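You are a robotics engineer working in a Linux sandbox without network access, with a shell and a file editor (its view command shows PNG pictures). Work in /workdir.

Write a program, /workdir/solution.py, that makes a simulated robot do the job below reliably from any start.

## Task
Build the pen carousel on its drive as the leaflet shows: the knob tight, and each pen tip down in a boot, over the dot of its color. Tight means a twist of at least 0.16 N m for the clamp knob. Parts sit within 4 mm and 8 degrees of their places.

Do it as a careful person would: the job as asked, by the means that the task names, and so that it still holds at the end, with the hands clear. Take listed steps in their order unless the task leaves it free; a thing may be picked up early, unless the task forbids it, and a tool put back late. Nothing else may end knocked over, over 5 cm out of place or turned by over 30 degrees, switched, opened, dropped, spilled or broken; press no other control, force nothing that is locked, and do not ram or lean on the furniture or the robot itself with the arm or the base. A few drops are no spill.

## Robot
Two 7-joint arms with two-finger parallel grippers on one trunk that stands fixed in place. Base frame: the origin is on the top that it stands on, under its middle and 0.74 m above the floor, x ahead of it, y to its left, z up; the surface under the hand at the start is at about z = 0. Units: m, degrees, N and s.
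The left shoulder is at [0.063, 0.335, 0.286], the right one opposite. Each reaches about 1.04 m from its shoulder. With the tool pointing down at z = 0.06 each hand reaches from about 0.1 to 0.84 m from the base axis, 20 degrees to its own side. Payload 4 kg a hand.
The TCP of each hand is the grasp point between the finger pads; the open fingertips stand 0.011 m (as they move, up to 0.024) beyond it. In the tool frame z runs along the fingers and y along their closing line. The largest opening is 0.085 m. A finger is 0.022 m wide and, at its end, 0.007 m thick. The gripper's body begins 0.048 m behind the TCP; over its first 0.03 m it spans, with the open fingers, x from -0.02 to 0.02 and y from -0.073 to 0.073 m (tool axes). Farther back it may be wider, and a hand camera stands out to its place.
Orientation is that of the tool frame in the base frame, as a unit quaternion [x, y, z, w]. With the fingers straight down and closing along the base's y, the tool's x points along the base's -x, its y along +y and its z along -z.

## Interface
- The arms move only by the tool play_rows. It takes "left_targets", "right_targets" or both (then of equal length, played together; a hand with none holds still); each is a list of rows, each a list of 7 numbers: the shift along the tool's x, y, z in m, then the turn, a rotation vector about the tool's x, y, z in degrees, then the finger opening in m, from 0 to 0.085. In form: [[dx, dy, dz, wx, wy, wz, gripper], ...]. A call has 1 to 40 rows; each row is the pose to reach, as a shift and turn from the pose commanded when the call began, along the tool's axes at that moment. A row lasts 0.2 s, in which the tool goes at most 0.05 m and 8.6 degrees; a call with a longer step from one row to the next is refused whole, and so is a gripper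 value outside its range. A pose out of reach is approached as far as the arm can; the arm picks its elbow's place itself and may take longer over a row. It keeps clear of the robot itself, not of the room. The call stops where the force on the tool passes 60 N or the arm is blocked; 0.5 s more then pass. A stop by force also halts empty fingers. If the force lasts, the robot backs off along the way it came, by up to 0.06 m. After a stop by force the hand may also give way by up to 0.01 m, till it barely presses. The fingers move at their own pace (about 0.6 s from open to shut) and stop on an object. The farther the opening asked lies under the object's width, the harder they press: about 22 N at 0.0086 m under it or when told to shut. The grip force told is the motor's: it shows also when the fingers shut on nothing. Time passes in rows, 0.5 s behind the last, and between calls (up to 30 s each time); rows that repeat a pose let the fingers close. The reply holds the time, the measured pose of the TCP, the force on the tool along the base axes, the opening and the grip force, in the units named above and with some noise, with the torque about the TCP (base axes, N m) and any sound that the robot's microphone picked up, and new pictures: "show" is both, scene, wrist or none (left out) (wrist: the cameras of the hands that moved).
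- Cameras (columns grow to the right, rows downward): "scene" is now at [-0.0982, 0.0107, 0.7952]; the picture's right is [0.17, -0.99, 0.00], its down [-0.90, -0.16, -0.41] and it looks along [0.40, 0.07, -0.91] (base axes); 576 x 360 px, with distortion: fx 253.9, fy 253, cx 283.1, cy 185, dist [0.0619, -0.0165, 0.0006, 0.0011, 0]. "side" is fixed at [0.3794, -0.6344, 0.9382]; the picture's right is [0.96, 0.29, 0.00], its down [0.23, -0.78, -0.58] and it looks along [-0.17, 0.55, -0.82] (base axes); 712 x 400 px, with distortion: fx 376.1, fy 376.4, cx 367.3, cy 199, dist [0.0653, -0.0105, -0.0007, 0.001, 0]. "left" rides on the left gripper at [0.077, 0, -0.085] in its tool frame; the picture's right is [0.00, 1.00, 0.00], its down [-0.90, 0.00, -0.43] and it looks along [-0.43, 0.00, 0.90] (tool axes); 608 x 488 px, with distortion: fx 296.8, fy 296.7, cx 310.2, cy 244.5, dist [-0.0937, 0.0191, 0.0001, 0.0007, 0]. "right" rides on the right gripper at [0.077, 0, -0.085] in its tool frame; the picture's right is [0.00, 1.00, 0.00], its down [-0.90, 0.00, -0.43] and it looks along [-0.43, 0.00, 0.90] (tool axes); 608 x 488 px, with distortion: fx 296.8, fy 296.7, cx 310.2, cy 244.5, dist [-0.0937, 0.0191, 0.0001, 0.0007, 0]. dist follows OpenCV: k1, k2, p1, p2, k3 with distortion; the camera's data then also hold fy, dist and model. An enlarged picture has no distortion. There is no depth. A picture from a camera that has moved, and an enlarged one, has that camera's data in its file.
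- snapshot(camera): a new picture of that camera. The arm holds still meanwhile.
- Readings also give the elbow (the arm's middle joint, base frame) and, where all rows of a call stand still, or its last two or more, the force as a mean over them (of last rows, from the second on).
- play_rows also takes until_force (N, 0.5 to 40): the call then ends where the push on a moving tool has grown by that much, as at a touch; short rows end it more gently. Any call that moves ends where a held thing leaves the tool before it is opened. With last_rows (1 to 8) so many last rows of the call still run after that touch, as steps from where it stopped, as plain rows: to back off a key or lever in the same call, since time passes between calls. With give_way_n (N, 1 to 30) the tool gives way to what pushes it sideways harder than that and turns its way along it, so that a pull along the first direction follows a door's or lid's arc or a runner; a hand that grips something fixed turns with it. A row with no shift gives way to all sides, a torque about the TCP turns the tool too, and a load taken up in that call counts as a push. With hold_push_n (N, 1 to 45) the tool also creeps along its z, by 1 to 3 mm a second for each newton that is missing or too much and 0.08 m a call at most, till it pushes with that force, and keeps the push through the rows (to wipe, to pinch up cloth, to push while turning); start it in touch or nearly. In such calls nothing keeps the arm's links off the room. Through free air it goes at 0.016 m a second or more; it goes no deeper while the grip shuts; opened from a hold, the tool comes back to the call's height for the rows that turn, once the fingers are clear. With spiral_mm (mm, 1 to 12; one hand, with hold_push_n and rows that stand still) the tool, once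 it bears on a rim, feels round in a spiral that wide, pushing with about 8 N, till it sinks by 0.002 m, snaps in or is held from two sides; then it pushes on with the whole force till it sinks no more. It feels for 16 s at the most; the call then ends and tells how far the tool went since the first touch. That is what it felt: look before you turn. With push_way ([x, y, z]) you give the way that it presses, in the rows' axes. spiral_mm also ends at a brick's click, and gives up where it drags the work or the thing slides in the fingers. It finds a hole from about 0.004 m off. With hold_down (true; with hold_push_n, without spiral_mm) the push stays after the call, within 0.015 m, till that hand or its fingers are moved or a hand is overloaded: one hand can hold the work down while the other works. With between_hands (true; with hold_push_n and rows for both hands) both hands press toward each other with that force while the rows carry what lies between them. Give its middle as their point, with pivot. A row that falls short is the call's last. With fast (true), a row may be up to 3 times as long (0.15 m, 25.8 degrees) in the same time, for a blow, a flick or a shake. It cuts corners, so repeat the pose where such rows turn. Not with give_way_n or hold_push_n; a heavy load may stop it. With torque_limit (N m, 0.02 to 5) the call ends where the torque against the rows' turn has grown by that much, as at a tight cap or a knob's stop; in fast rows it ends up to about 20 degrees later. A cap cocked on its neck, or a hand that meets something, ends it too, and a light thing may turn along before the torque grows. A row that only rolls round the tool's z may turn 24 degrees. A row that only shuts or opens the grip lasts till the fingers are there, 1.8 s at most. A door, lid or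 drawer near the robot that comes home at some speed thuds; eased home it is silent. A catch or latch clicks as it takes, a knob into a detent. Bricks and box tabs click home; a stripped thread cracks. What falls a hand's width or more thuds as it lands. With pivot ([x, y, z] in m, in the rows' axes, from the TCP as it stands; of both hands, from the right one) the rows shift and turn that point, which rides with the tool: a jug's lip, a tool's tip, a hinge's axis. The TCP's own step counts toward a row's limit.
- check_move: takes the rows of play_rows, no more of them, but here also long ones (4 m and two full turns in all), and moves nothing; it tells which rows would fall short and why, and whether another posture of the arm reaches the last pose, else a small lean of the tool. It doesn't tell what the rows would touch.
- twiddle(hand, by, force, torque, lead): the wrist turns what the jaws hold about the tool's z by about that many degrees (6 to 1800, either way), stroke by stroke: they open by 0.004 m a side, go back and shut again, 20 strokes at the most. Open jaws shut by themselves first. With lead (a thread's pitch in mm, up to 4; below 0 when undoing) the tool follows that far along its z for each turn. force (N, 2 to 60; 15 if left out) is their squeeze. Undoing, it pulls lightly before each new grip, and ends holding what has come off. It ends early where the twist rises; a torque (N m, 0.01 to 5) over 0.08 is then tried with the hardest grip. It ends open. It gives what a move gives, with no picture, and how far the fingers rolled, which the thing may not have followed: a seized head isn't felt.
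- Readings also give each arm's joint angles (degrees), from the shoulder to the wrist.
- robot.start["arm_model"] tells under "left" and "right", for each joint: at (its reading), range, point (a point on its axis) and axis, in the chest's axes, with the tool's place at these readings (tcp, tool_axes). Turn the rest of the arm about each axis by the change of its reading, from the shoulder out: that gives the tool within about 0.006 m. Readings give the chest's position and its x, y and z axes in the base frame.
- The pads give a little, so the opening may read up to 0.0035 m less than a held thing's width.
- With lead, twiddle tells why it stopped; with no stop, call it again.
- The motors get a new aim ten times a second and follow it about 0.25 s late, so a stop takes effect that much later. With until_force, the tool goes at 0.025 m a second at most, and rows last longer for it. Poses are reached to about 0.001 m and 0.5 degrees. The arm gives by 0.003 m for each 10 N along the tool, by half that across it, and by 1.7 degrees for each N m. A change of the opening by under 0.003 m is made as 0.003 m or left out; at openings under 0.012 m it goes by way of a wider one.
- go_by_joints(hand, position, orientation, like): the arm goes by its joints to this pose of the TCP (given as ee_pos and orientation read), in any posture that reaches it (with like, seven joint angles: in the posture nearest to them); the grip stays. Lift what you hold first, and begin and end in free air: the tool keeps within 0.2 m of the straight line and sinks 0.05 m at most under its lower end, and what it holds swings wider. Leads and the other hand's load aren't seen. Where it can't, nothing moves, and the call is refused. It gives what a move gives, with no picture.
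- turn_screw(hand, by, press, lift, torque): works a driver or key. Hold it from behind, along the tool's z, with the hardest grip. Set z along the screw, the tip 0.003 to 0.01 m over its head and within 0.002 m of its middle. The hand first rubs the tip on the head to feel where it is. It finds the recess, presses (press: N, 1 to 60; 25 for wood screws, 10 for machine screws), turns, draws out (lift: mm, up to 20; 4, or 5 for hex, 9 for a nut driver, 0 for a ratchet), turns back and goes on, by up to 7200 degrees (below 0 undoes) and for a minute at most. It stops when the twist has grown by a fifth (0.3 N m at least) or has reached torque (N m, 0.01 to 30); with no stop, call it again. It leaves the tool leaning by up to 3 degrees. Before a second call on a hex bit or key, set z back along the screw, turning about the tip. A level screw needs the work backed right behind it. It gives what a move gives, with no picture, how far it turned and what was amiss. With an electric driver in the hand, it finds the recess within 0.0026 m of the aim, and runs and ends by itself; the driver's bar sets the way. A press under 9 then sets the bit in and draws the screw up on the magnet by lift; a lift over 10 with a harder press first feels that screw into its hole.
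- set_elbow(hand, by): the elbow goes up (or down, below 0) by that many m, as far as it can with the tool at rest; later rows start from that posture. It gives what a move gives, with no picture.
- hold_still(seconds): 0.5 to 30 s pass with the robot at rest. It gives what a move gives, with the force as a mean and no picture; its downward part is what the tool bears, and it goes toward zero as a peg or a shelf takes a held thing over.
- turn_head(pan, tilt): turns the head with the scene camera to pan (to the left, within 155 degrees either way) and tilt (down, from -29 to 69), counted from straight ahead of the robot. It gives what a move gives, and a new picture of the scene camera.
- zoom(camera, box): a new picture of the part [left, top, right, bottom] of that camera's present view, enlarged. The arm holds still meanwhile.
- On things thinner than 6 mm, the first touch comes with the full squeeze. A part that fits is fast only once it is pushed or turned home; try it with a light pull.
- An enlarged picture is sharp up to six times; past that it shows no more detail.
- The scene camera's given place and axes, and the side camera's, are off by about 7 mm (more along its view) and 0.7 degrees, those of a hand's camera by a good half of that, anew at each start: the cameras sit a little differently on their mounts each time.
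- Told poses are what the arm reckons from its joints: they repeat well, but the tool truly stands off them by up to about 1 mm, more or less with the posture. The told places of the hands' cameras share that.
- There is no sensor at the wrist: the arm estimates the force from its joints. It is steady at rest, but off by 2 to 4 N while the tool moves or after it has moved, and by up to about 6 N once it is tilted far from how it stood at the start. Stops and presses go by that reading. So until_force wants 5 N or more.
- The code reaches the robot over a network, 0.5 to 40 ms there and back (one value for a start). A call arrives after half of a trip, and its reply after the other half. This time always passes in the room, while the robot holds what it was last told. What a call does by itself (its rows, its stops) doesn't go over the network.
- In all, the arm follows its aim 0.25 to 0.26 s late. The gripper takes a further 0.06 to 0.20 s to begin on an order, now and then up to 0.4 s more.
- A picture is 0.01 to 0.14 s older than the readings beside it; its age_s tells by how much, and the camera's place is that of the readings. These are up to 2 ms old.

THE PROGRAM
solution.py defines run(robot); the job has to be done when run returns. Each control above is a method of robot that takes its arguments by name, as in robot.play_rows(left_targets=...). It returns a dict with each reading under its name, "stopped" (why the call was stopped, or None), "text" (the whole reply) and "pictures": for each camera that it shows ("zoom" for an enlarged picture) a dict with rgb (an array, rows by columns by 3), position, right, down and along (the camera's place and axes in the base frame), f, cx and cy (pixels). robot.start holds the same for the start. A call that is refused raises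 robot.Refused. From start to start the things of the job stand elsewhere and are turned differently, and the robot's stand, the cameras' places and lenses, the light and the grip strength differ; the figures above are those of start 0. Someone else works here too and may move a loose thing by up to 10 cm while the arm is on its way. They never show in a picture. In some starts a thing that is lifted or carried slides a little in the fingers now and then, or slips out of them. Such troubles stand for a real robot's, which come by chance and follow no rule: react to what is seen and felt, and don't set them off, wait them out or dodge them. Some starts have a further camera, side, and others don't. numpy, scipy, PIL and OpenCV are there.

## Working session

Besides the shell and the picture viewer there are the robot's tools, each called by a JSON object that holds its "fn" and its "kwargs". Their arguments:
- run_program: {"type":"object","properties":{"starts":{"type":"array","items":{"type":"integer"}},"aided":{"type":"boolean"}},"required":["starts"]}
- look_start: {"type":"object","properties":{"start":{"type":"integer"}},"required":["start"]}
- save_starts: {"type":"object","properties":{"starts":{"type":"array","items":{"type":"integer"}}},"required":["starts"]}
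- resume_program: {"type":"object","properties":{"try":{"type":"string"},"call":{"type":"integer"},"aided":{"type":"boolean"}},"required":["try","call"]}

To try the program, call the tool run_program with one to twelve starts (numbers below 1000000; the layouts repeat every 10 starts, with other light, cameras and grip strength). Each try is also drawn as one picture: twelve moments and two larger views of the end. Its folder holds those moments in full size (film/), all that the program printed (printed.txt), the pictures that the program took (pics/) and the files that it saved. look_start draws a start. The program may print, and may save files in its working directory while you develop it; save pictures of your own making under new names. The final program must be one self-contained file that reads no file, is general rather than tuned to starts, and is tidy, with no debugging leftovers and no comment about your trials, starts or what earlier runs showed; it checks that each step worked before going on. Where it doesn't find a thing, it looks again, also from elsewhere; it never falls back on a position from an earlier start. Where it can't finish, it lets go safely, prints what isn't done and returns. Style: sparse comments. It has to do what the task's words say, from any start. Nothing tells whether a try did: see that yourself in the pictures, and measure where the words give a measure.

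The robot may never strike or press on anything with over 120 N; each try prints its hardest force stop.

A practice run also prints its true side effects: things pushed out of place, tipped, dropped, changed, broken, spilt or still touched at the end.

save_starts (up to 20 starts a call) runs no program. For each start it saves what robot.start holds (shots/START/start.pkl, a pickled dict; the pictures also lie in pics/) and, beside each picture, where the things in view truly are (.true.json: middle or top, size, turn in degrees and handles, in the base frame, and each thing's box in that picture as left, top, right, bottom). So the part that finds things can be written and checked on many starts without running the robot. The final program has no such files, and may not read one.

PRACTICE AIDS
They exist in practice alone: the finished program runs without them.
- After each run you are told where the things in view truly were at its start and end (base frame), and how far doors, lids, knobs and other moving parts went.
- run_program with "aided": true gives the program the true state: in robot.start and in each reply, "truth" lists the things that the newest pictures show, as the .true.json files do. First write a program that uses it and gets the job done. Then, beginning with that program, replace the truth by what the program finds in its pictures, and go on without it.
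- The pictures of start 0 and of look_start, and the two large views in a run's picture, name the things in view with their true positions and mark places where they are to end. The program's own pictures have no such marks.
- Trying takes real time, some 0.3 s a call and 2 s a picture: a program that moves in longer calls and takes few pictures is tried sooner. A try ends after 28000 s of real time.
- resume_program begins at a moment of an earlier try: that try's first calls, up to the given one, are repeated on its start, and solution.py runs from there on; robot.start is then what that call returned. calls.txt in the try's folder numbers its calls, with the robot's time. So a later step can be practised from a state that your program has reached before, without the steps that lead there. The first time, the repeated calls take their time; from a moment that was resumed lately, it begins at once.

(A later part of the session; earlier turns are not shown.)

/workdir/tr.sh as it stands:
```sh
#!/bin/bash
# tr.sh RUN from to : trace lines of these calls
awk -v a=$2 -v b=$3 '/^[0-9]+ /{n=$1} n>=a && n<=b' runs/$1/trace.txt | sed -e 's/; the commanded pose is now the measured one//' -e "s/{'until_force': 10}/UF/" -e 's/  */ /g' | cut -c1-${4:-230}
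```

```bash
cd /workdir; grep -E "^(430|431|448|491|568|583) " runs/027_start97/trace.txt | sed -e 's/  */ /g' | cut -c1-260; grep -m6 REFUSED runs/027_start91/trace.txt | sed -e 's/  */ /g' | cut -c1-330; grep REFUSED runs/027_start91/trace.txt | sed -e 's/.*} //' | cut -c1-100 | sort | uniq -c | sort -rn | head -5; grep -B8 -m1 REFUSED runs/027_start91/trace.txt | sed -e 's/  */ /g' | cut -c1-150
```

```text
430 play l 1131+3.6 [ 0.1557 -0.3371 0.0807] q [ 77 53 0 67 -14 48 -40] F [-0.7, 2.6, -0.6] w 0.0232 0.1 (2, [-0.1, 11.1, 51.8, 23.4]) left hand out of reach, approached as far as the arm can: row 2 (row 2: the arm would meet the robot's body; short by 0.018 m
431 play l 1133+2.1 [ 0.1556 -0.3371 0.0451] q [ 77 56 -1 68 -14 44 -39] F [2.8, 0.7, -0.6] w 0.0232 0.1 (8, [0.0, -9.6, 33.6, 23.4]) {'until_force': 10} 
448 play l 1168+2.1 [ 0.1624 -0.3541 0.0373] q [ 74 59 -7 64 -6 46 -46] F [1.6, 3.7, -0.6] w 0.0186 0.0 (8, [0.0, -9.6, 33.6, 19.0]) {'until_force': 10} 
491 play l 1272+2.3 [ 0.1619 -0.3572 0.044 ] q [ 76 59 -1 62 -13 48 -40] F [1.7, 1.0, 0.2] w 0.0186 0.1 (8, [0.0, -9.6, 33.6, 19.0]) {'until_force': 10} 
568 play l 1450+2.1 [ 0.1628 -0.3273 0.0358] q [ 67 57 -22 74 18 38 -76] F [1.0, 3.7, -0.7] w 0.016 0.1 (8, [0.0, -9.6, 33.6, 16.0]) {'until_force': 10} 
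583 play l 1484+2.1 [ 0.1624 -0.3236 0.0304] q [ 66 57 -22 74 18 37 -74] F [-0.6, 2.6, -2.3] w 0.0186 0.1 (8, [0.0, -9.6, 33.6, 19.0]) {'until_force': 10} 
 REFUSED go_by_joints {'position': array([ 0.021, -0.2 , 0.111]), 'like': array([ 66.079, 51.248, -53.029, 84.723, 43.074, 65.829, -8.85 ])} it found no way there; nothing moved
 REFUSED go_by_joints {'position': array([ 0.021, -0.2 , 0.111]), 'like': array([ 66.079, 51.248, -53.029, 84.723, 43.074, 65.829, -8.85 ])} it found no way there; nothing moved
 REFUSED go_by_joints {'position': array([ 0.021, -0.2 , 0.111]), 'like': array([ 66.079, 51.248, -53.029, 84.723, 43.074, 65.829, -8.85 ])} it found no way there; nothing moved
 REFUSED go_by_joints {'position': array([ 0.021, -0.2 , 0.111]), 'like': array([ 66.079, 51.248, -53.029, 84.723, 43.074, 65.829, -8.85 ])} it found no way there; nothing moved
 REFUSED go_by_joints {'position': array([ 0.021, -0.2 , 0.111]), 'like': array([ 66.079, 51.248, -53.029, 84.723, 43.074, 65.829, -8.85 ])} it found no way there; nothing moved
 REFUSED go_by_joints {'position': array([ 0.021, -0.2 , 0.111]), 'like': array([ 66.079, 51.248, -53.029, 84.723, 43.074, 65.829, -8.85 ])} it found no way there; nothing moved
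    355 it found no way there; nothing moved
333 play l 778+3.9 [0.3189 0.0225 0.108 ] q [ 42 42 1 90 -13 71 -18] F [-2.2, -2.7, 0.3] w 0.0118 27.6 (17, [33.9, -1.1, 72.5, 4.0]) {'until_force': 1
## seat Seat(kind='pen', dot=0) fall 2.3 cost 0.5 [ 0.0298 -0.4248 -0.6601]
334 play l 780+1.5 [0.3188 0.0227 0.1086] q [ 42 42 1 90 -13 71 -18] F [-2.4, -1.5, -0.1] w 0.0167 0.1 (1, [0.0, 0.0, 0.0, 17.0]) 
335 play l 781+1.1 [0.3184 0.0229 0.1441] q [ 42 39 1 89 -12 76 -20] F [-1.4, -2.0, -1.9] w 0.0167 0.1 (3, [-14.8, 0.5, -31.7, 17.0]) 
336 play l 782+0.9 [0.3537 0.0146 0.1856] q [ 40 39 2 78 -12 86 -20] F [-2.9, -1.7, -1.9] w 0.0167 0.0 (2, [14.8, -0.5, -53.3, 17.0]) 
337 zoom l [247, 170, 367, 266] # 91
## confirm pen [ 0.2516 -0.7984 -0.4633] 0.89
338 go_b l 787+5.3 [0.2392 0.0175 0.1706] q [ 58 17 -2 114 1 49 49] F [-0.6, -0.6, 0.8] w 0.0167 0.2 
 REFUSED go_by_joints {'position': array([ 0.021, -0.2 , 0.111]), 'like': array([ 66.079, 51.248, -53.029, 84.723, 43.074, 65.829, -8.85 ])} it found 
```

```bash
cd /workdir; grep -h "out of reach" runs/02[2-7]_*/trace.txt | sed -e 's/  */ /g' -e 's/F \[[^]]*\]//' -e 's/hand out of reach, approached as far as the arm can//' | cut -c1-250 | head -14; grep -l "out of reach" runs/02[2-7]_*/trace.txt;  grep REFUSED runs/02[2-7]*/trace.txt | sed -e "s/REFUSED go_by_joints {'position': array//" -e "s/, 'like.*//" | sort | uniq -c | sort -rn | head; ./tr.sh 027_start91 339 460 150 | grep -v REFUSED | tail -22 | grep -v zoom
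```

```text
330 play l 807+2.9 [ 0.155 -0.3372 0.0827] q [ 77 53 0 67 -14 48 -40]  w 0.0229 0.1 (2, [1.5, 9.9, 51.4, 23.4]) left : row 2 (row 2: the arm would meet the robot's body; short by 0.021 m and 1.0 degrees)
335 play l 820+3.0 [ 0.1556 -0.3382 0.0832] q [ 77 53 0 67 -13 48 -42]  w 0.0229 0.0 (2, [0.3, 9.2, 51.2, 23.4]) left : row 2 (row 2: the arm would meet the robot's body; short by 0.021 m and 0.0 degrees)
430 play l 1131+3.6 [ 0.1557 -0.3371 0.0807] q [ 77 53 0 67 -14 48 -40]  w 0.0232 0.1 (2, [-0.1, 11.1, 51.8, 23.4]) left : row 2 (row 2: the arm would meet the robot's body; short by 0.018 m and 0.0 degrees)
447 play l 1166+3.5 [ 0.1621 -0.3551 0.0727] q [ 76 56 -2 62 -12 50 -43]  w 0.0186 0.0 (2, [0.1, 9.7, 50.9, 19.0]) left : row 2 (row 2: the arm would meet the robot's body; short by 0.009 m and 0.0 degrees)
452 play l 1180+3.6 [ 0.1623 -0.3546 0.0719] q [ 77 56 0 63 -13 50 -42]  w 0.0186 0.1 (2, [-0.1, 9.8, 51.4, 19.0]) left : row 2 (row 2: the arm would meet the robot's body; short by 0.008 m and 0.0 degrees)
471 play l 1221+3.3 [ 0.1581 -0.3427 0.0775] q [ 76 54 -1 66 -14 49 -40]  w 0.0228 0.2 (2, [-10.8, 10.8, 52.0, 23.4]) left : row 2 (row 2: the arm would meet the robot's body; short by 0.015 m and 0.0 degrees)
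490 play l 1270+3.0 [ 0.1618 -0.3573 0.0782] q [ 76 56 -1 61 -13 52 -41]  w 0.0186 0.0 (2, [-0.0, 8.4, 50.4, 19.0]) left : row 2 (row 2: the arm would meet the robot's body; short by 0.015 m and 0.0 degrees)
509 play l 1314+2.4 [ 0.1633 -0.3719 0.0747] q [ 77 58 0 58 -12 52 -46]  w 0.0186 0.0 (2, [2.0, 10.9, 51.3, 19.0]) left : row 2 (row 2: the arm would meet the robot's body; short by 0.01 m and 0.0 degrees)
567 play l 1448+3.1 [ 0.1625 -0.3273 0.0704] q [ 66 54 -23 72 17 42 -75]  w 0.016 0.1 (2, [-0.1, 9.7, 55.7, 16.0]) left : row 2 (row 2: the arm would meet the robot's body; short by 0.008 m and 0.0 degrees)
569 play l 1452+1.9 [ 0.1645 -0.324 0.1595] q [ 65 48 -26 68 16 53 -75]  w 0.016 0.0 (7, [0.1, 33.3, -127.8, 16.0]) left : row 7 (row 7: the arm would meet the other arm; short by 0.008 m and 0.0 degrees)
572 play l 1460+3.1 [ 0.1625 -0.3271 0.0709] q [ 66 54 -23 72 17 42 -75]  w 0.016 0.1 (2, [-0.0, 9.6, 51.4, 16.0]) left : row 2 (row 2: the arm would meet the robot's body; short by 0.009 m and 0.0 degrees)
577 play l 1471+2.8 [ 0.1633 -0.3274 0.0698] q [ 66 54 -23 72 18 42 -76]  w 0.016 0.0 (2, [0.2, 9.8, 51.4, 16.0]) left : row 2 (row 2: the arm would meet the robot's body; short by 0.009 m and 0.0 degrees)
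579 play l 1475+2.1 [ 0.1639 -0.3233 0.1634] q [ 65 47 -26 68 16 53 -75]  w 0.016 0.1 (7, [-0.0, 32.5, -128.0, 16.0]) left : row 7 (row 7: the arm would meet the other arm; short by 0.005 m and 0.0 degrees)
runs/022_start87/trace.txt
runs/027_start97/trace.txt
    105 runs/027_start91/trace.txt:   ([ 0.021, -0.2  ,  0.111])
     67 runs/027_start91/trace.txt:   ([ 0.021, -0.2  ,  0.136])
     37 runs/027_start91/trace.txt:   ([ 0.372, -0.15 ,  0.17 ])
     32 runs/027_start99/trace.txt:   ([0.37 , 0.149, 0.17 ])
     24 runs/027_start99/trace.txt:   ([0.344, 0.164, 0.3  ])
     23 runs/027_start91/trace.txt:   ([ 0.346, -0.165,  0.3  ])
     21 runs/027_start91/trace.txt:   ([ 0.27 , -0.03 ,  0.214])
     20 runs/027_start99/trace.txt:   ([0.238, 0.018, 0.17 ])
     18 runs/027_start91/trace.txt:   ([ 0.334, -0.069,  0.164])
     11 runs/022_start80/trace.txt:   ([ 0.346, -0.165,  0.3  ])
444 go_b l 993+1.5 [0.2 0.1352 0.1474] q [ 8 32 -48 118 10 62 161] F [-0.5, -1.0, 2.5] w 0.0167 0.1 
## TROUBLE the left arm has no free way
445 play l 994+1.2 [0.1996 0.1359 0.1601] q [ 7 30 -49 117 9 64 161] F [-2.6, -0.3, -1.7] w 0.0167 0.1 (1, [4.9, -2.6, -11.7, 17.0]) 
446 go_b l 998+3.9 [ 0.0247 -0.1925 0.1107] q [ 60 62 -71 85 58 76 162] F [-1.8, -0.2, 1.4] w 0.0167 0.1 
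## track pen [ 0.9792 -1.2497 0. ] 0.94 0.94 
## colour 6 [3.97 2.54 2.74 1.86 0.87 3.93 0.16 2.04]
## take pen 6 left cost 6.3 [ 0.0157 -0.2132 0.0082] 0.012 0.024 0
448 play l 1000+1.7 [ 0.0255 -0.1927 0.0606] q [ 61 65 -67 87 62 71 158] F [-1.2, -0.9, 0.9] w 0.0236 0.1 (2, [-0.6, 0.7, 50.0, 24.0]) 
449 play l 1002+2.1 [ 0.025 -0.1933 0.0264] q [ 62 68 -65 88 65 68 156] F [-2.0, -1.3, 0.9] w 0.0236 0.1 (8, [0.0, 0.0, 35.0, 24.0]) UF 
450 play l 1003+1.1 [ 0.0251 -0.1932 0.0261] q [ 62 68 -65 88 65 68 156] F [-2.2, -1.6, 2.4] w 0.0122 27.5 (1, [0.0, 0.0, 0.0, 4.0]) 
451 play l 1004+1.5 [ 0.0256 -0.193 0.0966] q [ 61 62 -69 85 59 74 159] F [-2.2, -1.6, 0.6] w 0.0122 27.9 (5, [0.0, 0.0, -70.0, 4.0]) 
## lay [0.39 0.21 0.0092] cost 2.5
452 go_b l 1008+4.0 [0.207 0.1308 0.1556] q [ 7 32 -50 115 11 65 159] F [-2.3, -1.8, 0.2] w 0.0122 28.0 
453 go_b l 1012+3.3 [0.3689 0.1975 0.0963] q [ 22 23 -3 125 5 30 121] F [-2.7, -1.2, 0.7] w 0.0122 28.0 
454 play l 1015+3.5 [0.3689 0.1975 0.0258] q [ 24 34 -1 128 8 16 118] F [-1.1, -0.2, 0.8] w 0.0122 27.8 (15, [2.4, 0.0, 70.0, 4.0]) UF 
455 play l 1016+0.9 [0.3688 0.1975 0.0257] q [ 24 34 -1 128 8 16 118] F [-2.8, -2.5, 1.4] w 0.0205 0.1 (1, [0.0, 0.0, 0.0, 20.2]) 
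456 play l 1017+1.1 [0.3683 0.1969 0.0611] q [ 22 28 -3 127 7 23 118] F [-1.8, -1.2, 0.2] w 0.0205 0.0 (3, [-1.2, 0.0, -35.0, 20.2]) 
457 play l 1018+1.0 [0.3659 0.1963 0.1113] q [ 23 21 -3 125 5 33 121] F [-0.5, -1.3, -1.1] w 0.0205 0.0 (2, [1.2, 0.0, -50.0, 20.2]) 
458 go_b l 1026+7.6 [0.3589 0.3293 0.4 ] q [ 6 -2 6 92 0 90 0] F [-1.0, -2.4, 2.0] w 0.0205 0.1 
459 go_b r 1028+2.9 [ 0.3717 -0.1494 0.17 ] q [ 29 17 -1 114 0 49 50] F [-1.0, -0.8, -1.1] w 0.0414 0.2 
460 go_b r 1034+5.9 [0.3145 0.1669 0.0865] q [ 59 47 -30 116 -72 -54 38] F [-3.8, -1.1, -1.9] w 0.0414 0.1 
```

```bash
cd /workdir && ls && wc -l src/*.py && cat mk.sh final.sh
```

```text
__pycache__
base.py
cal011.pkl
cal1.py
cal5.npy
dev.py
devlog.py
final.sh
g1.py
g2.py
g3.py
g4.py
k0.py
lg.py
m1.py
meas.py
mk.sh
mont.py
p1.py
p2.py
pics
runs
s1.py
shots
sim.py
solution.py
src
src_ctx3
src_ctx5
src_ctx6
start0
t1.py
t2.py
t3.py
t4.py
t5.py
tr.sh
v
x1.py
x10.py
x2.py
x3.py
x4.py
x5.py
x6.py
x7.py
x8.py
x9.py
y1.py
y2.py
y3.py
y4.py
y5.py
z1.py
z10.py
z11.py
z12.py
z2.py
z3.py
z4.py
z5.py
z6.py
z7.py
z8.py
z9.py
  113 src/a_geom.py
   81 src/b_room.py
  189 src/c_view.py
  360 src/d_parts.py
  219 src/e_arm.py
  274 src/f_survey.py
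  215 src/g_plan.py
  388 src/h_job.py
 1839 total
#!/bin/sh
cat src/*.py devlog.py ${1:-t3.py} > solution.py && python -m py_compile solution.py
#!/bin/sh
cat src/*.py | grep -v '# DEV$' > solution.py && python -m py_compile solution.py && wc solution.py
```

```bash
cd /workdir && cat src/e_arm.py
```

```text
class Trouble(Exception):
    """A step that didn't work and has to be tried anew."""


class Arm:
    def __init__(self, robot, name, room):
        self.robot, self.name, self.room = robot, name, room
        self.kinematics = Kinematics(robot.start["arm_model"][name], np.array(robot.start["chest position"]))
        self.shoulder = self.kinematics.shoulder
        self.side = np.sign(self.shoulder[1])
        self.other = self.load = self.palette = None
        self.mount, self.offset, self.failed, self.trail = np.zeros(6), np.zeros(3), [], deque(maxlen=16)
        self.read(robot.start)
        self.aim, self.at_rest = (self.p, self.axes), self.bulk()
        self.opening = min(self.width, 0.085)

    def read(self, reply):
        self.p = reply[self.name + "_ee_pos"] - self.offset
        self.axes = Rotation.from_quat(reply[self.name + "_orientation"]).as_matrix()
        self.q = np.array(reply[self.name + "_joint angles"], float)
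        self.trail.append(self.q)
        self.width, self.squeeze = reply[self.name + "_width"], reply[self.name + "_finger_force"]
        self.force = np.array(reply[self.name + "_ft_force"], float)
        self.stopped = reply.get("stopped")
        if self.stopped:
            self.aim = self.p, self.axes
        return reply

    def link_balls(self, q):
        """The forearm's balls, then the upper arm's."""
        elbow, wrist, _, _ = self.kinematics.forward(q)
        points = [wrist + t * (elbow - wrist) for t in (0, 0.25, 0.5, 0.75, 1)]
        points += [elbow + t * (self.shoulder - elbow) for t in (0.25, 0.5, 0.75)]
        radii = np.broadcast_to([0.065, 0.055, 0.055, 0.055, 0.07, 0.06, 0.06, 0.06], wrist.shape[:-1] + (8,))
        return np.concatenate([np.stack(points, -2), radii[..., None]], -1)

    def bulk(self):
        hand = np.vstack([hand_balls(0.085)[-13:], [0, 0, 0, 0.06]])
        return np.vstack([self.link_balls(self.q), posed(hand, self.p, self.axes)])

    def arm_gaps(self, q):
        """Distance of the links and the gripper's body from the room and from the other arm at rest."""
        rest = self.other.at_rest
        _, _, p, axes = self.kinematics.forward(q)
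        links = self.link_balls(q)
        balls = np.concatenate([links, posed(np.vstack([hand_balls(0.04)[-7:], [0, 0, -0.03, 0.07]]), p, axes)], -2)
        between = np.linalg.norm(balls[..., None, :3] - rest[:, :3], axis=-1) - balls[..., 3:] - rest[:, 3]
        return np.concatenate([self.room.gaps(links[..., :6, :]), between.min(-1) - 0.01, links[..., :1, 2] - 0.09], -1)

    def posture(self, p, axes):
        """For each path (poses along the last axis) the best joint angles, and a merit that is below 0 if none will do."""
        swivels = np.array([0.0, -20, 20, -40, 40, -60, 60]).reshape((-1,) + (1,) * (p.ndim - 1))
        q, room = self.kinematics.inverse(p + 0 * swivels[..., None], axes, swivels)
        ease = ((room - [8, 6, 8, 1, 8, 5, 10]) / [20, 15, 20, 6, 20, 10, 25]).min(-1)
        ease = np.minimum(ease, np.minimum(np.abs(q[..., 5]) - 4, q[..., 3] - 25) / 12)
        merit = np.where(np.abs(np.diff(q, axis=-2, prepend=q[..., :1, :])).max(-1) < 40, np.minimum(ease, 1), -1).min(-1)
        able = merit > 0
        merit[able] = np.minimum(merit[able], self.arm_gaps(q[able]).min((-1, -2)) / 0.03)
        merit = np.where(merit > 0, merit * (1 - np.abs(swivels[..., 0]) / 200), -1)
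        best = merit.argmax(0)[None]
        return np.take_along_axis(q, best[..., None, None], 0)[0], merit.max(0)

    def all_gaps(self, q):
        _, _, p, axes = self.kinematics.forward(q)
        balls = hand_balls(max(self.width, self.opening))
        balls = posed(balls if self.load is None else np.vstack([balls, self.load.balls()]), p, axes)
        return np.hstack([np.minimum(self.room.gaps(balls), balls[..., 2] - balls[..., 3]), self.arm_gaps(q)])

    def passable(self, start, end, margin):
        """Whether turning all joints evenly from start to end is free, and tame enough for go_by_joints."""
        q = np.linspace(start, end, int(np.abs(end - start).max() / 3) + 8)
        p = self.kinematics.forward(q)[2]
        way = p[-1] - p[0]
        along = np.clip((p - p[0]) @ way / (way @ way + 1e-9), 0, 1)
        astray = np.linalg.norm(p - p[0] - along[:, None] * way, axis=1).max()
        if astray > 0.17 or p[:, 2].min() < min(p[0, 2], p[-1, 2]) - 0.035:
            return False
        gaps = self.all_gaps(q)
        at_ends = np.minimum(gaps[0], gaps[-1])
        return bool((gaps >= np.minimum(at_ends - 0.3 * np.abs(at_ends) - 0.001, margin)).all())

    def waypoints(self, goal):
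        """Postures over both ends, between them, and in the open in front of the shoulder."""
        _, _, ends, frames = self.kinematics.forward(np.array([self.q, goal]))
        turn = Rotation.from_matrix(frames[0].T @ frames[1]).as_rotvec()
        poses = [(ends[0] + t * (ends[1] - ends[0]) + rise * UP, frames[0] @ Rotation.from_rotvec(t * turn).as_matrix())
                 for t in (0, 0.25, 0.5, 0.75, 1) for rise in (0.025, 0.06, 0.15)]
        poses += [(at_height(self.shoulder, z) + out * heading(way), tool_axes(way + spin)) for out, z in ((0.33, 0.3), (0.36, 0.17))
                  for way in self.side * np.array([-60, -30, 0]) for spin in range(-150, 151, 50)]
        q, merit = self.posture(*(np.array(column)[:, None] for column in zip(*poses)))
        return q[merit > 0, 0]

    def detours(self, goal, count):
        """Postures strewn round the direct way."""
        chance = np.random.default_rng(0)
        along = np.clip(chance.uniform(-0.2, 1.2, (count, 1)), 0, 1)
        q = self.q + along * (goal - self.q) + chance.normal(0, 15, (count, 7))
        low, high = self.kinematics.range.T
        return q[((q > low + 5) & (q < high - 5)).all(1) & (self.kinematics.forward(q)[3][:, 2, 2] < -0.3)]

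    def travel(self, p, axes, goal):
        """Goes by the joints to a pose with the posture goal, over waypoints where needed; False if there is no way."""
        for strewn, margin in ((0, 0.02), (400, 0.02), (400, 0.007)):
            stops = np.vstack([self.waypoints(goal), self.trail, self.detours(goal, strewn)])
            stops = stops[self.all_gaps(stops).min(1) > 0.6 * margin][:140]
            if self.follow_route(np.vstack([self.q, goal, stops]), (p, axes), margin):
                return True
        return False

    def lengths(self, nodes):
        """The length of the way between any two postures; a high way counts more with a load, which could fall far."""
        steps = nodes - nodes[:, None]
        turn = np.abs(steps).max(-1)
        if self.load is not None:
            heights = self.kinematics.forward(nodes[:, None] + np.multiply.outer([0.2, 0.5, 0.8], steps))[2][..., 2]
            turn *= 1 + 25 * np.maximum(heights - 0.17, 0).mean(0)
        return turn + 25

    def follow_route(self, nodes, end, margin):
        """Takes the shortest free route from the first posture to the second; False if there is none."""
        cost = self.lengths(nodes)
        here, checked = 0, set()
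        while here != 1:
            route = [here]
            following = dijkstra(cost, indices=1, directed=False, return_predecessors=True)[1]
            while route[-1] != 1:
                route.append(following[route[-1]])
                if route[-1] < 0:
                    return False
            legs = [leg for leg in zip(route, route[1:]) if leg not in checked]
            barred = next((leg for leg in legs if not self.passable(*nodes[list(leg)], margin)), None)
            checked.update(legs[:legs.index(barred)] if barred else legs)
            if not barred:
                pose = end if route[1] == 1 else self.kinematics.forward(nodes[route[1]])[2:]
                if self.swing(*pose, nodes[route[1]]):
                    here = route[1]
                    continue
                barred = here, route[1]
            cost[barred] = cost[barred[::-1]] = 0
        return True

    def swing(self, p, axes, like):
        self.aim, before = (p, axes), self.aim
        try:
            self.read(self.robot.go_by_joints(hand=self.name, position=(p + self.offset).tolist(), like=like.tolist(),
                                              orientation=Rotation.from_matrix(axes).as_quat().tolist()))
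        except self.robot.Refused:
            self.aim = before
            return False
        if self.stopped:
            raise Trouble(self.stopped)
        return True

    def go_to(self, p, axes, bonus=0.0):
        """Travels to the handiest of these poses; False if none can be reached."""
        p = np.broadcast_to(p, axes.shape[:-1])
        q, merit = self.posture(p[:, None], axes[:, None])
        free = (merit > 0) & (self.room.gaps(posed(hand_balls(self.opening), p, axes)).min(-1) > 0.01)
        order = np.argsort(np.abs(q[:, 0] - self.q).max(-1) / 300 - merit - bonus)
        return any(self.travel(p[i], axes[i], q[i, 0]) for i in order[free[order]][:3])

    def reach(self, plan, shift, posture):
        """Travels to a plan's pose, shifted."""
        if not self.travel(plan.p + shift, plan.axes, posture):
            self.shun(plan)
            raise Trouble("the %s arm has no free way" % self.name)

    def move(self, p, axes=None, step=0.045, opening=None, **options):
        """A straight move; returns why it stopped, or None."""
        start, frame = self.aim
        axes = frame if axes is None else axes
        self.opening = self.opening if opening is None else opening
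        whole = np.r_[frame.T @ (p - start), Rotation.from_matrix(frame.T @ axes).as_rotvec(degrees=True)]
        count = math.ceil(max(np.linalg.norm(whole[:3]) / step, np.linalg.norm(whole[3:]) / 8, 1))
        rows = [[*(whole * k).tolist(), float(self.opening)] for k in np.linspace(0, 1, min(count, 40) + 1)[1:]]
        self.aim = np.array(p), axes
        self.read(self.robot.play_rows(**{self.name + "_targets": rows}, **options))
        return self.stopped

    def lower(self, p):
        """Feels its way down to p; gives how far above it the tool ended."""
        self.move(p, step=0.005, until_force=10)
        return self.p[2] - p[2]

    def feel_in(self, p):
        """From a touch on a hole's rim, feels its way in; gives how far above p the tool ended."""
        self.move(self.p)
        self.move(self.aim[0], hold_push_n=6, spiral_mm=3, push_way=(self.axes.T @ -UP).tolist())
        return self.p[2] - p[2]

    def shun(self, plan):
        self.failed.append(plan)

    def check_load(self):
        if self.stopped or self.squeeze < 2:
            raise Trouble(self.stopped or "the %s slipped out" % self.load.kind)

    def grip(self, opening):
        return self.move(self.aim[0], opening=opening)

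    def zoom(self, box):
        picture = self.robot.zoom(camera=self.name, box=[int(round(v)) for v in box])["pictures"]["zoom"]
        view = View(picture, self.offset, self.mount, posed(hand_balls(self.width), self.p, self.axes))
        if self.palette:
            self.palette.read(view)
        return view

    def look(self, target, radius):
        """An enlarged picture of a ball of that radius."""
        lens = self.robot.start["pictures"][self.name]
        size = np.array(lens["rgb"].shape[1::-1])
        sight = LENS_AXES @ (self.axes.T @ (target - self.p) - LENS) - self.mount[:3]
        ahead = max(sight[2], 0.03)
        middle = np.array([lens["cx"], lens["cy"]]) + lens["f"] * sight[:2] / ahead
        half = size / size[1] * np.clip(lens["f"] * radius / ahead, size[1] / 12, size[1] / 2)
        middle = np.clip(middle, half, size - half)
        return self.zoom([*(middle - half), *(middle + half)])
```

```bash
cd /workdir && cat src/g_plan.py
```

```text
Seat = namedtuple("Seat", "kind dot")
Plan = namedtuple("Plan", "cost arm part p axes q width opening stroke", defaults=[None])
# A part's width where it is held, the fingertips' height on it, its seat's height, and from how high it may fall in.
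Fit = namedtuple("Fit", "width hold seat fall")
FITS = {"wheel": Fit(0.028, 0.011, 0.029, 0.003), "boot": Fit(0.016, 0.011, 0.0335, 0.0022),
        "sleeve": Fit(0.025, 0.006, 0.053, 0.025), "guide": Fit(0.028, 0.009, 0.07, 0.003),
        "knob": Fit(0.0292, 0.013, 0.0975, 0.0025), "pen": Fit(0.012, 0.044, 0.042, 0.014)}
# Lean toward the cap, the fingertips' distance from the nib, width and drawback for a lying pen.
PEN_HOLDS = [(57, 0.0405, 0.012, 0), (45, 0.0435, 0.012, 0.1), (35, 0.047, 0.012, 0.4), (20, 0.048, 0.012, 0.2),
             (0, 0.0485, 0.012, 0.2), (0, 0.021, 0.012, 0.1), (-20, 0.0215, 0.012, 0.1), (-40, 0.024, 0.012, 0.2),
             (-57, 0.028, 0.012, 0.3), (0, COLLAR, 0.0164, 0), (25, COLLAR, 0.0164, 0.1), (-25, COLLAR, 0.0164, 0.1),
             (0, 0.058, 0.012, 0.8), (0, 0.011, 0.012, 0.8)]
BACK_OFF, CARRY, HOVER = 0.085, 0.07, 0.125


def tip_height(tilt):
    """The middle of the fingertips over the ground, with their lower corner just clear of it."""
    return 0.0015 + 0.011 * math.sin(math.radians(abs(tilt)))


def standing_holds(part):
    fit, inverted = FITS[part.kind], part.axes[2, 2] < 0
    stand = part.flipped() if inverted else part
    leans = [(-45, 0), (45, 0)] if inverted else [(tilt, 0) for tilt in (0, -15, 15, -30, 30)]
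    for tilt, aside in leans + [(0, -0.005), (0, 0.005)]:
        tip = stand.along(max(part.height / 2 if inverted and tilt else fit.hold, tip_height(tilt)))
        for axes in stand.axes @ tool_axes(np.arange(0, 360, 15), tilt):
            yield tip + aside * axes[:, 0], axes, fit.width, abs(tilt) / 25 + abs(aside) * (700 if inverted else 200)


def lying_holds(part):
    fit, way = FITS[part.kind], bearing(part.axes[:, 2])
    lowest = max(np.vstack(part.solids())[:, 2].min(), 0)
    options = PEN_HOLDS if part.kind == "pen" else [(lean, 0.62 * part.height, fit.width, drawback) for lean, drawback in
                                                    ((45, 0), (35, 0.2), (55, 0.2), (20, 2), (0, 2), (-30, 2.2))]
    for lean, distance, width, drawback in options:
        on_axis = part.along(distance)
        ground = max(lowest, on_axis[2] - part.radius - 0.003)
        tip = at_height(on_axis, ground + max(tip_height(lean), part.radius - 0.007))
        for turn in (180, 0):
            yield tip, tool_axes(way + turn, -lean if turn else lean), width, drawback + 0.2 * (not turn)
            for roll in (0, -8, 8, -16, 16) if lean == 0 else []:
                axes = tool_axes(way + turn, 0, roll)
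                yield on_axis + 0.0025 * axes[:, 2], axes, width, drawback + 1 + abs(roll) / 12
    by_the_ends = tool_axes(way + np.array([[-90], [90]]), np.arange(-45, 46, 15)).reshape(-1, 3, 3)
    for axes in by_the_ends if part.kind != "pen" else []:
        for depth, aside in itertools.product((0.003, -0.002), (0, -0.005, 0.005)):
            tip = part.middle + depth * axes[:, 2] + aside * axes[:, 0]
            yield tip, axes, part.height, 3 + abs(axes[2, 0]) + 60 * (abs(aside) - depth)


def holds(part):
    """Ways to take a resting part: the middle of the fingertips, tool axes, width and drawback."""
    return list(standing_holds(part) if abs(part.axes[2, 2]) > 0.77 else lying_holds(part))


def strokes(pen, way, length):
    """Ways to push a lying pen with the shut fingers, or to roll it under them: TCP, tool axes, stroke and drawback."""
    rear = pen.middle - way * ((pen.middle - np.vstack(pen.solids())) @ way).max()
    for spin, tilt in itertools.product(range(0, 360, 90), range(-45, 46, 15)):
        axes = tool_axes(bearing(way) + spin, tilt)
        for rise in (0.0005, 0.005):
            p = at_height(rear, tip_height(tilt) + rise) - fingertip(0) * axes[:, 2]
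            balls = posed(hand_balls(0), p, axes)
            low = balls[balls[:, 2] < 0.014]
            lead = ((low[:, :3] - rear) @ way + low[:, 3]).max()
            yield p - (lead + 0.003) * way, axes, (length + 0.003) * way, abs(tilt) / 45 + 100 * rise
        for aside in (0, -0.003, 0.003) if tilt == spin % 180 == 0 and abs(way @ pen.axes[:, 2]) < 0.5 else []:
            p = pen.middle + (pen.radius + fingertip(0)) * UP + aside * axes[:, 1] + (0.0085 - length) * way
            yield p, axes, 2 * length * way, 0.7 + 100 * abs(aside)


class Planner(Lookout):
    """Chooses arms, grips and postures."""

    def carrier(self):
        """The wheel or guide that went onto the spindle last."""
        return next((part for part in self.room.parts[::-1] if part.fitted and part.large), None)

    def seated(self, seat, spin=0.0, rise=0.0):
        carrier = self.carrier()
        centre = carrier.p if carrier else self.drive[:3]
        if seat.dot is not None:
            play = wrap(bearing(carrier.axes[:, 0]) - self.flats, 45)
            centre = centre + 0.042 * heading(self.drive[3] + play + 45 * seat.dot)
        return Part(seat.kind, at_height(centre, FITS[seat.kind].seat + rise), rot("z", self.flats + spin), seat.dot)

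    def rate(self, arm, p, axes, opening, rise, skip=None):
        """The cost of working at each of these poses, and the postures backed off from it, at it and risen."""
        back = p - BACK_OFF * axes[..., 2]
        path = np.stack([back, p, p + rise * UP, (back + p + 0.035 * UP) / 2], 1)
        balls = posed(hand_balls(opening), path[:, [0, 1, 3]], axes[:, None])
        gap = self.room.gaps(balls, skip).min((1, 2))
        lowest = (balls[:, 1, :, 2] - balls[:, 1, :, 3] * np.where(balls[:, 1, :, 3] > 0.01, 1.2, 0.7)).min(1)
        cost, q = np.full(len(p), np.inf), np.zeros((len(p), 3, 7))
        free = np.flatnonzero((gap > 0.001) & (lowest > 0))
        if len(free):
            q[free], merit = arm.posture(path[free, :3], axes[free, None])
            cramped = 2.5 * np.maximum(1 - gap[free] / 0.008, 0) ** 2 + 0.3 * np.maximum(1 - gap[free] / 0.02, 0)
            across = 4 * np.maximum(-arm.side * p[free, 1] - 0.12, 0)
            shunned = sum(0.5 * (np.abs(q[free, 1] - failed.q[1]).max(1) < 25)
                          + 1.5 * ((np.linalg.norm(p[free] - failed.p, axis=1) < 0.006) & (axes[free, :, 2] @ failed.axes[:, 2] > 0.98))
                          for failed in arm.failed)
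            cost[free] = np.where(merit > 0, cramped + across + shunned + 1.5 * (1 - merit) ** 2, np.inf)
        return cost, q

    def grips(self, part, arms, skip=None):
        """Plans to take a part, the cheapest first."""
        options, plans = holds(part), []
        for width in {option[2] for option in options}:
            tips, axes, _, drawback = map(np.array, zip(*(option for option in options if option[2] == width)))
            p = tips - fingertip(width) * axes[..., 2]
            for arm in arms:
                for room, risk in ((0.012, 0), (0.007, 0.25), (0.004, 0.7)):
                    cost, q = self.rate(arm, p, axes, width + room, CARRY, skip or part)
                    cost += drawback + risk + np.abs(q[:, 0] - arm.q).max(1) / 200 + 0.2 * (arm is not self.busy)
                    plans += [Plan(cost[i], arm, part, p[i], axes[i], q[i], width, width + room)
                              for i in np.flatnonzero(np.isfinite(cost))]
        return sorted(plans, key=lambda plan: plan.cost)

    def placing(self, arm, load, seat, width, q_now, skip=None):
        """The cheapest plan to seat a part that lies like load in the tool frame, or None."""
        targets = [self.seated(seat, spin, min(FITS[seat.kind].fall / 4, 0.003))
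                   for spin in np.arange(0, 360, 90 if load.large else 15)]
        axes = np.array([target.axes @ load.axes.T for target in targets])
        if axes[0, 2, 2] > -0.5 or abs(axes[0, 2, 1]) > 0.3:
            return None
        p = targets[0].p - axes @ load.p
        cost, q = self.rate(arm, p, axes, width + 0.005, HOVER - targets[0].p[2], skip)
        cost += np.abs(q[:, 2] - q_now).max(1) / 200
        i = cost.argmin()
        return Plan(cost[i], arm, targets[i], p[i], axes[i], q[i], width, width + 0.005) if np.isfinite(cost[i]) else None

    def plan_grip(self, part, seat, arms, detour=4.0):
        """The best grip, counting the way into the seat or else a detour by the mat; None if there is none."""
        best = None
        for plan in self.grips(part, arms):
            if best and plan.cost > best.cost - 0.2:
                break
            onward = seat and self.placing(plan.arm, part.within(plan.p, plan.axes), seat, plan.width, plan.q[2], part)
            cost = plan.cost + (onward.cost if onward else detour * bool(seat))
            if not best or cost < best.cost:
                best = plan._replace(cost=cost)
        return best

    def plan_stroke(self, pen, way, length, arms, skip):
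        p, axes, stroke, drawback = map(np.array, zip(*strokes(pen, way, length)))
        plans = []
        for arm in arms:
            cost, q = self.rate(arm, p, axes, 0, CARRY, skip)
            cost += self.rate(arm, p + stroke, axes, 0, 0, skip)[0] / 2 + drawback + np.abs(q[:, 0] - arm.q).max(1) / 200
            plans += [Plan(cost[i], arm, pen, p[i], axes[i], q[i], length, 0, stroke[i]) for i in np.flatnonzero(np.isfinite(cost))]
        return min(plans, key=lambda plan: plan.cost, default=None)

    def plan_nudge(self, pen, arms):
        """The first of the fewest strokes that make a lying pen easier to grip; None if there is no need or no way."""
        def hardship(part):
            return min([plan.cost for plan in self.grips(part, self.arms, pen)] + [20])

        if pen.kind != "pen" or abs(pen.axes[2, 2]) > 0.4 or (now := hardship(pen)) < 4:
            return None
        least = np.minimum(self.room.gaps(pen.balls(), pen), 0.002) - 0.001
        front, seen = [(pen, None, 0)], [pen.p]
        for _ in range(2 if now < 20 else 5):
            reached = []
            for (start, first, spent), way in itertools.product(front, heading(bearing(pen.axes[:, 2]) + np.array([90, -90, 180]))):
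                for length in (0.005, 0.01, 0.015):
                    moved = start.moved(length * way, np.eye(3))
                    if (self.room.gaps(moved.balls(), pen) < least).any():
                        break
                    plan = all(apart(moved.p, p) > 0.002 for p in seen) and self.plan_stroke(start, way, length, arms, pen)
                    if plan:
                        seen.append(moved.p)
                        reached.append((moved, first or plan, spent + plan.cost / 4))
            cost, first = min(((hardship(moved) + spent, first) for moved, first, spent in reached),
                              key=lambda pair: pair[0], default=(now, None))
            if cost < now - 1:
                return first._replace(cost=first.cost + 6)
            front = reached
        return None

    def plan_for(self, part, seat, arms):
        return self.plan_nudge(part, arms) or self.plan_grip(part, seat, arms)

    def laying(self, arm, load, seat, width):
        """A plan to put the load on a free spot of the mat, so that it can be taken well from there; or None."""
        tilts = np.arange(-60, 61)
        rise = (tool_axes(0, tilts) @ load.axes[:, 2])[:, 2]
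        stands = load.kind != "pen" and rise.max() > 0.99
        frames = tool_axes(np.arange(0, 360, 30), tilts[rise.argmax() if stands else (np.abs(rise) + np.abs(tilts) / 300).argmin()])
        hand = hand_balls(width + 0.008)
        height = max(0.0007 - (np.vstack(load.solids()) @ frames[0, 2]).min(), (1.25 * hand[:, 3] - hand[:, :3] @ frames[0, 2]).max())
        spots = patch(np.array([0.33, 0, 0.02]), 0.48, 0.03).reshape(-1, 3)
        spots = spots[np.abs(spots[:, 0] - 0.33) < 0.2]
        room = self.room.gaps(np.column_stack([spots, np.zeros(len(spots)) + 0.05])) + 0.05
        effort = np.linalg.norm(spots - arm.p, axis=1) / 2 + np.abs(np.linalg.norm(spots - arm.shoulder, axis=1) - 0.48) - 8 * room
        plans = []
        for count, spot in enumerate(spots[np.argsort(effort + 9 * (room < 0.04))[:60:2]]):
            if count > 5 and len(plans) > 12:
                break
            p = (spot - frames @ load.middle) * [1, 1, 0] + height * UP
            cost, q = self.rate(arm, p, frames, width + 0.008, CARRY)
            cost += np.abs(q[:, 2] - arm.q).max(1) / 200
            plans += [Plan(cost[i], arm, load.moved(p[i], frames[i]), p[i], frames[i], q[i], width, width + 0.008)
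                      for i in np.flatnonzero(np.isfinite(cost))]
        best = None
        for plan in sorted(plans, key=lambda plan: plan.cost)[:30 if seat and not stands else 1]:
            again = seat and self.plan_grip(plan.part, seat, self.arms)
            cost = plan.cost + (again.cost if again else 12)
            best = plan._replace(cost=cost) if not best or cost < best.cost else best
            if cost < 3.5:
                break
        return best
```

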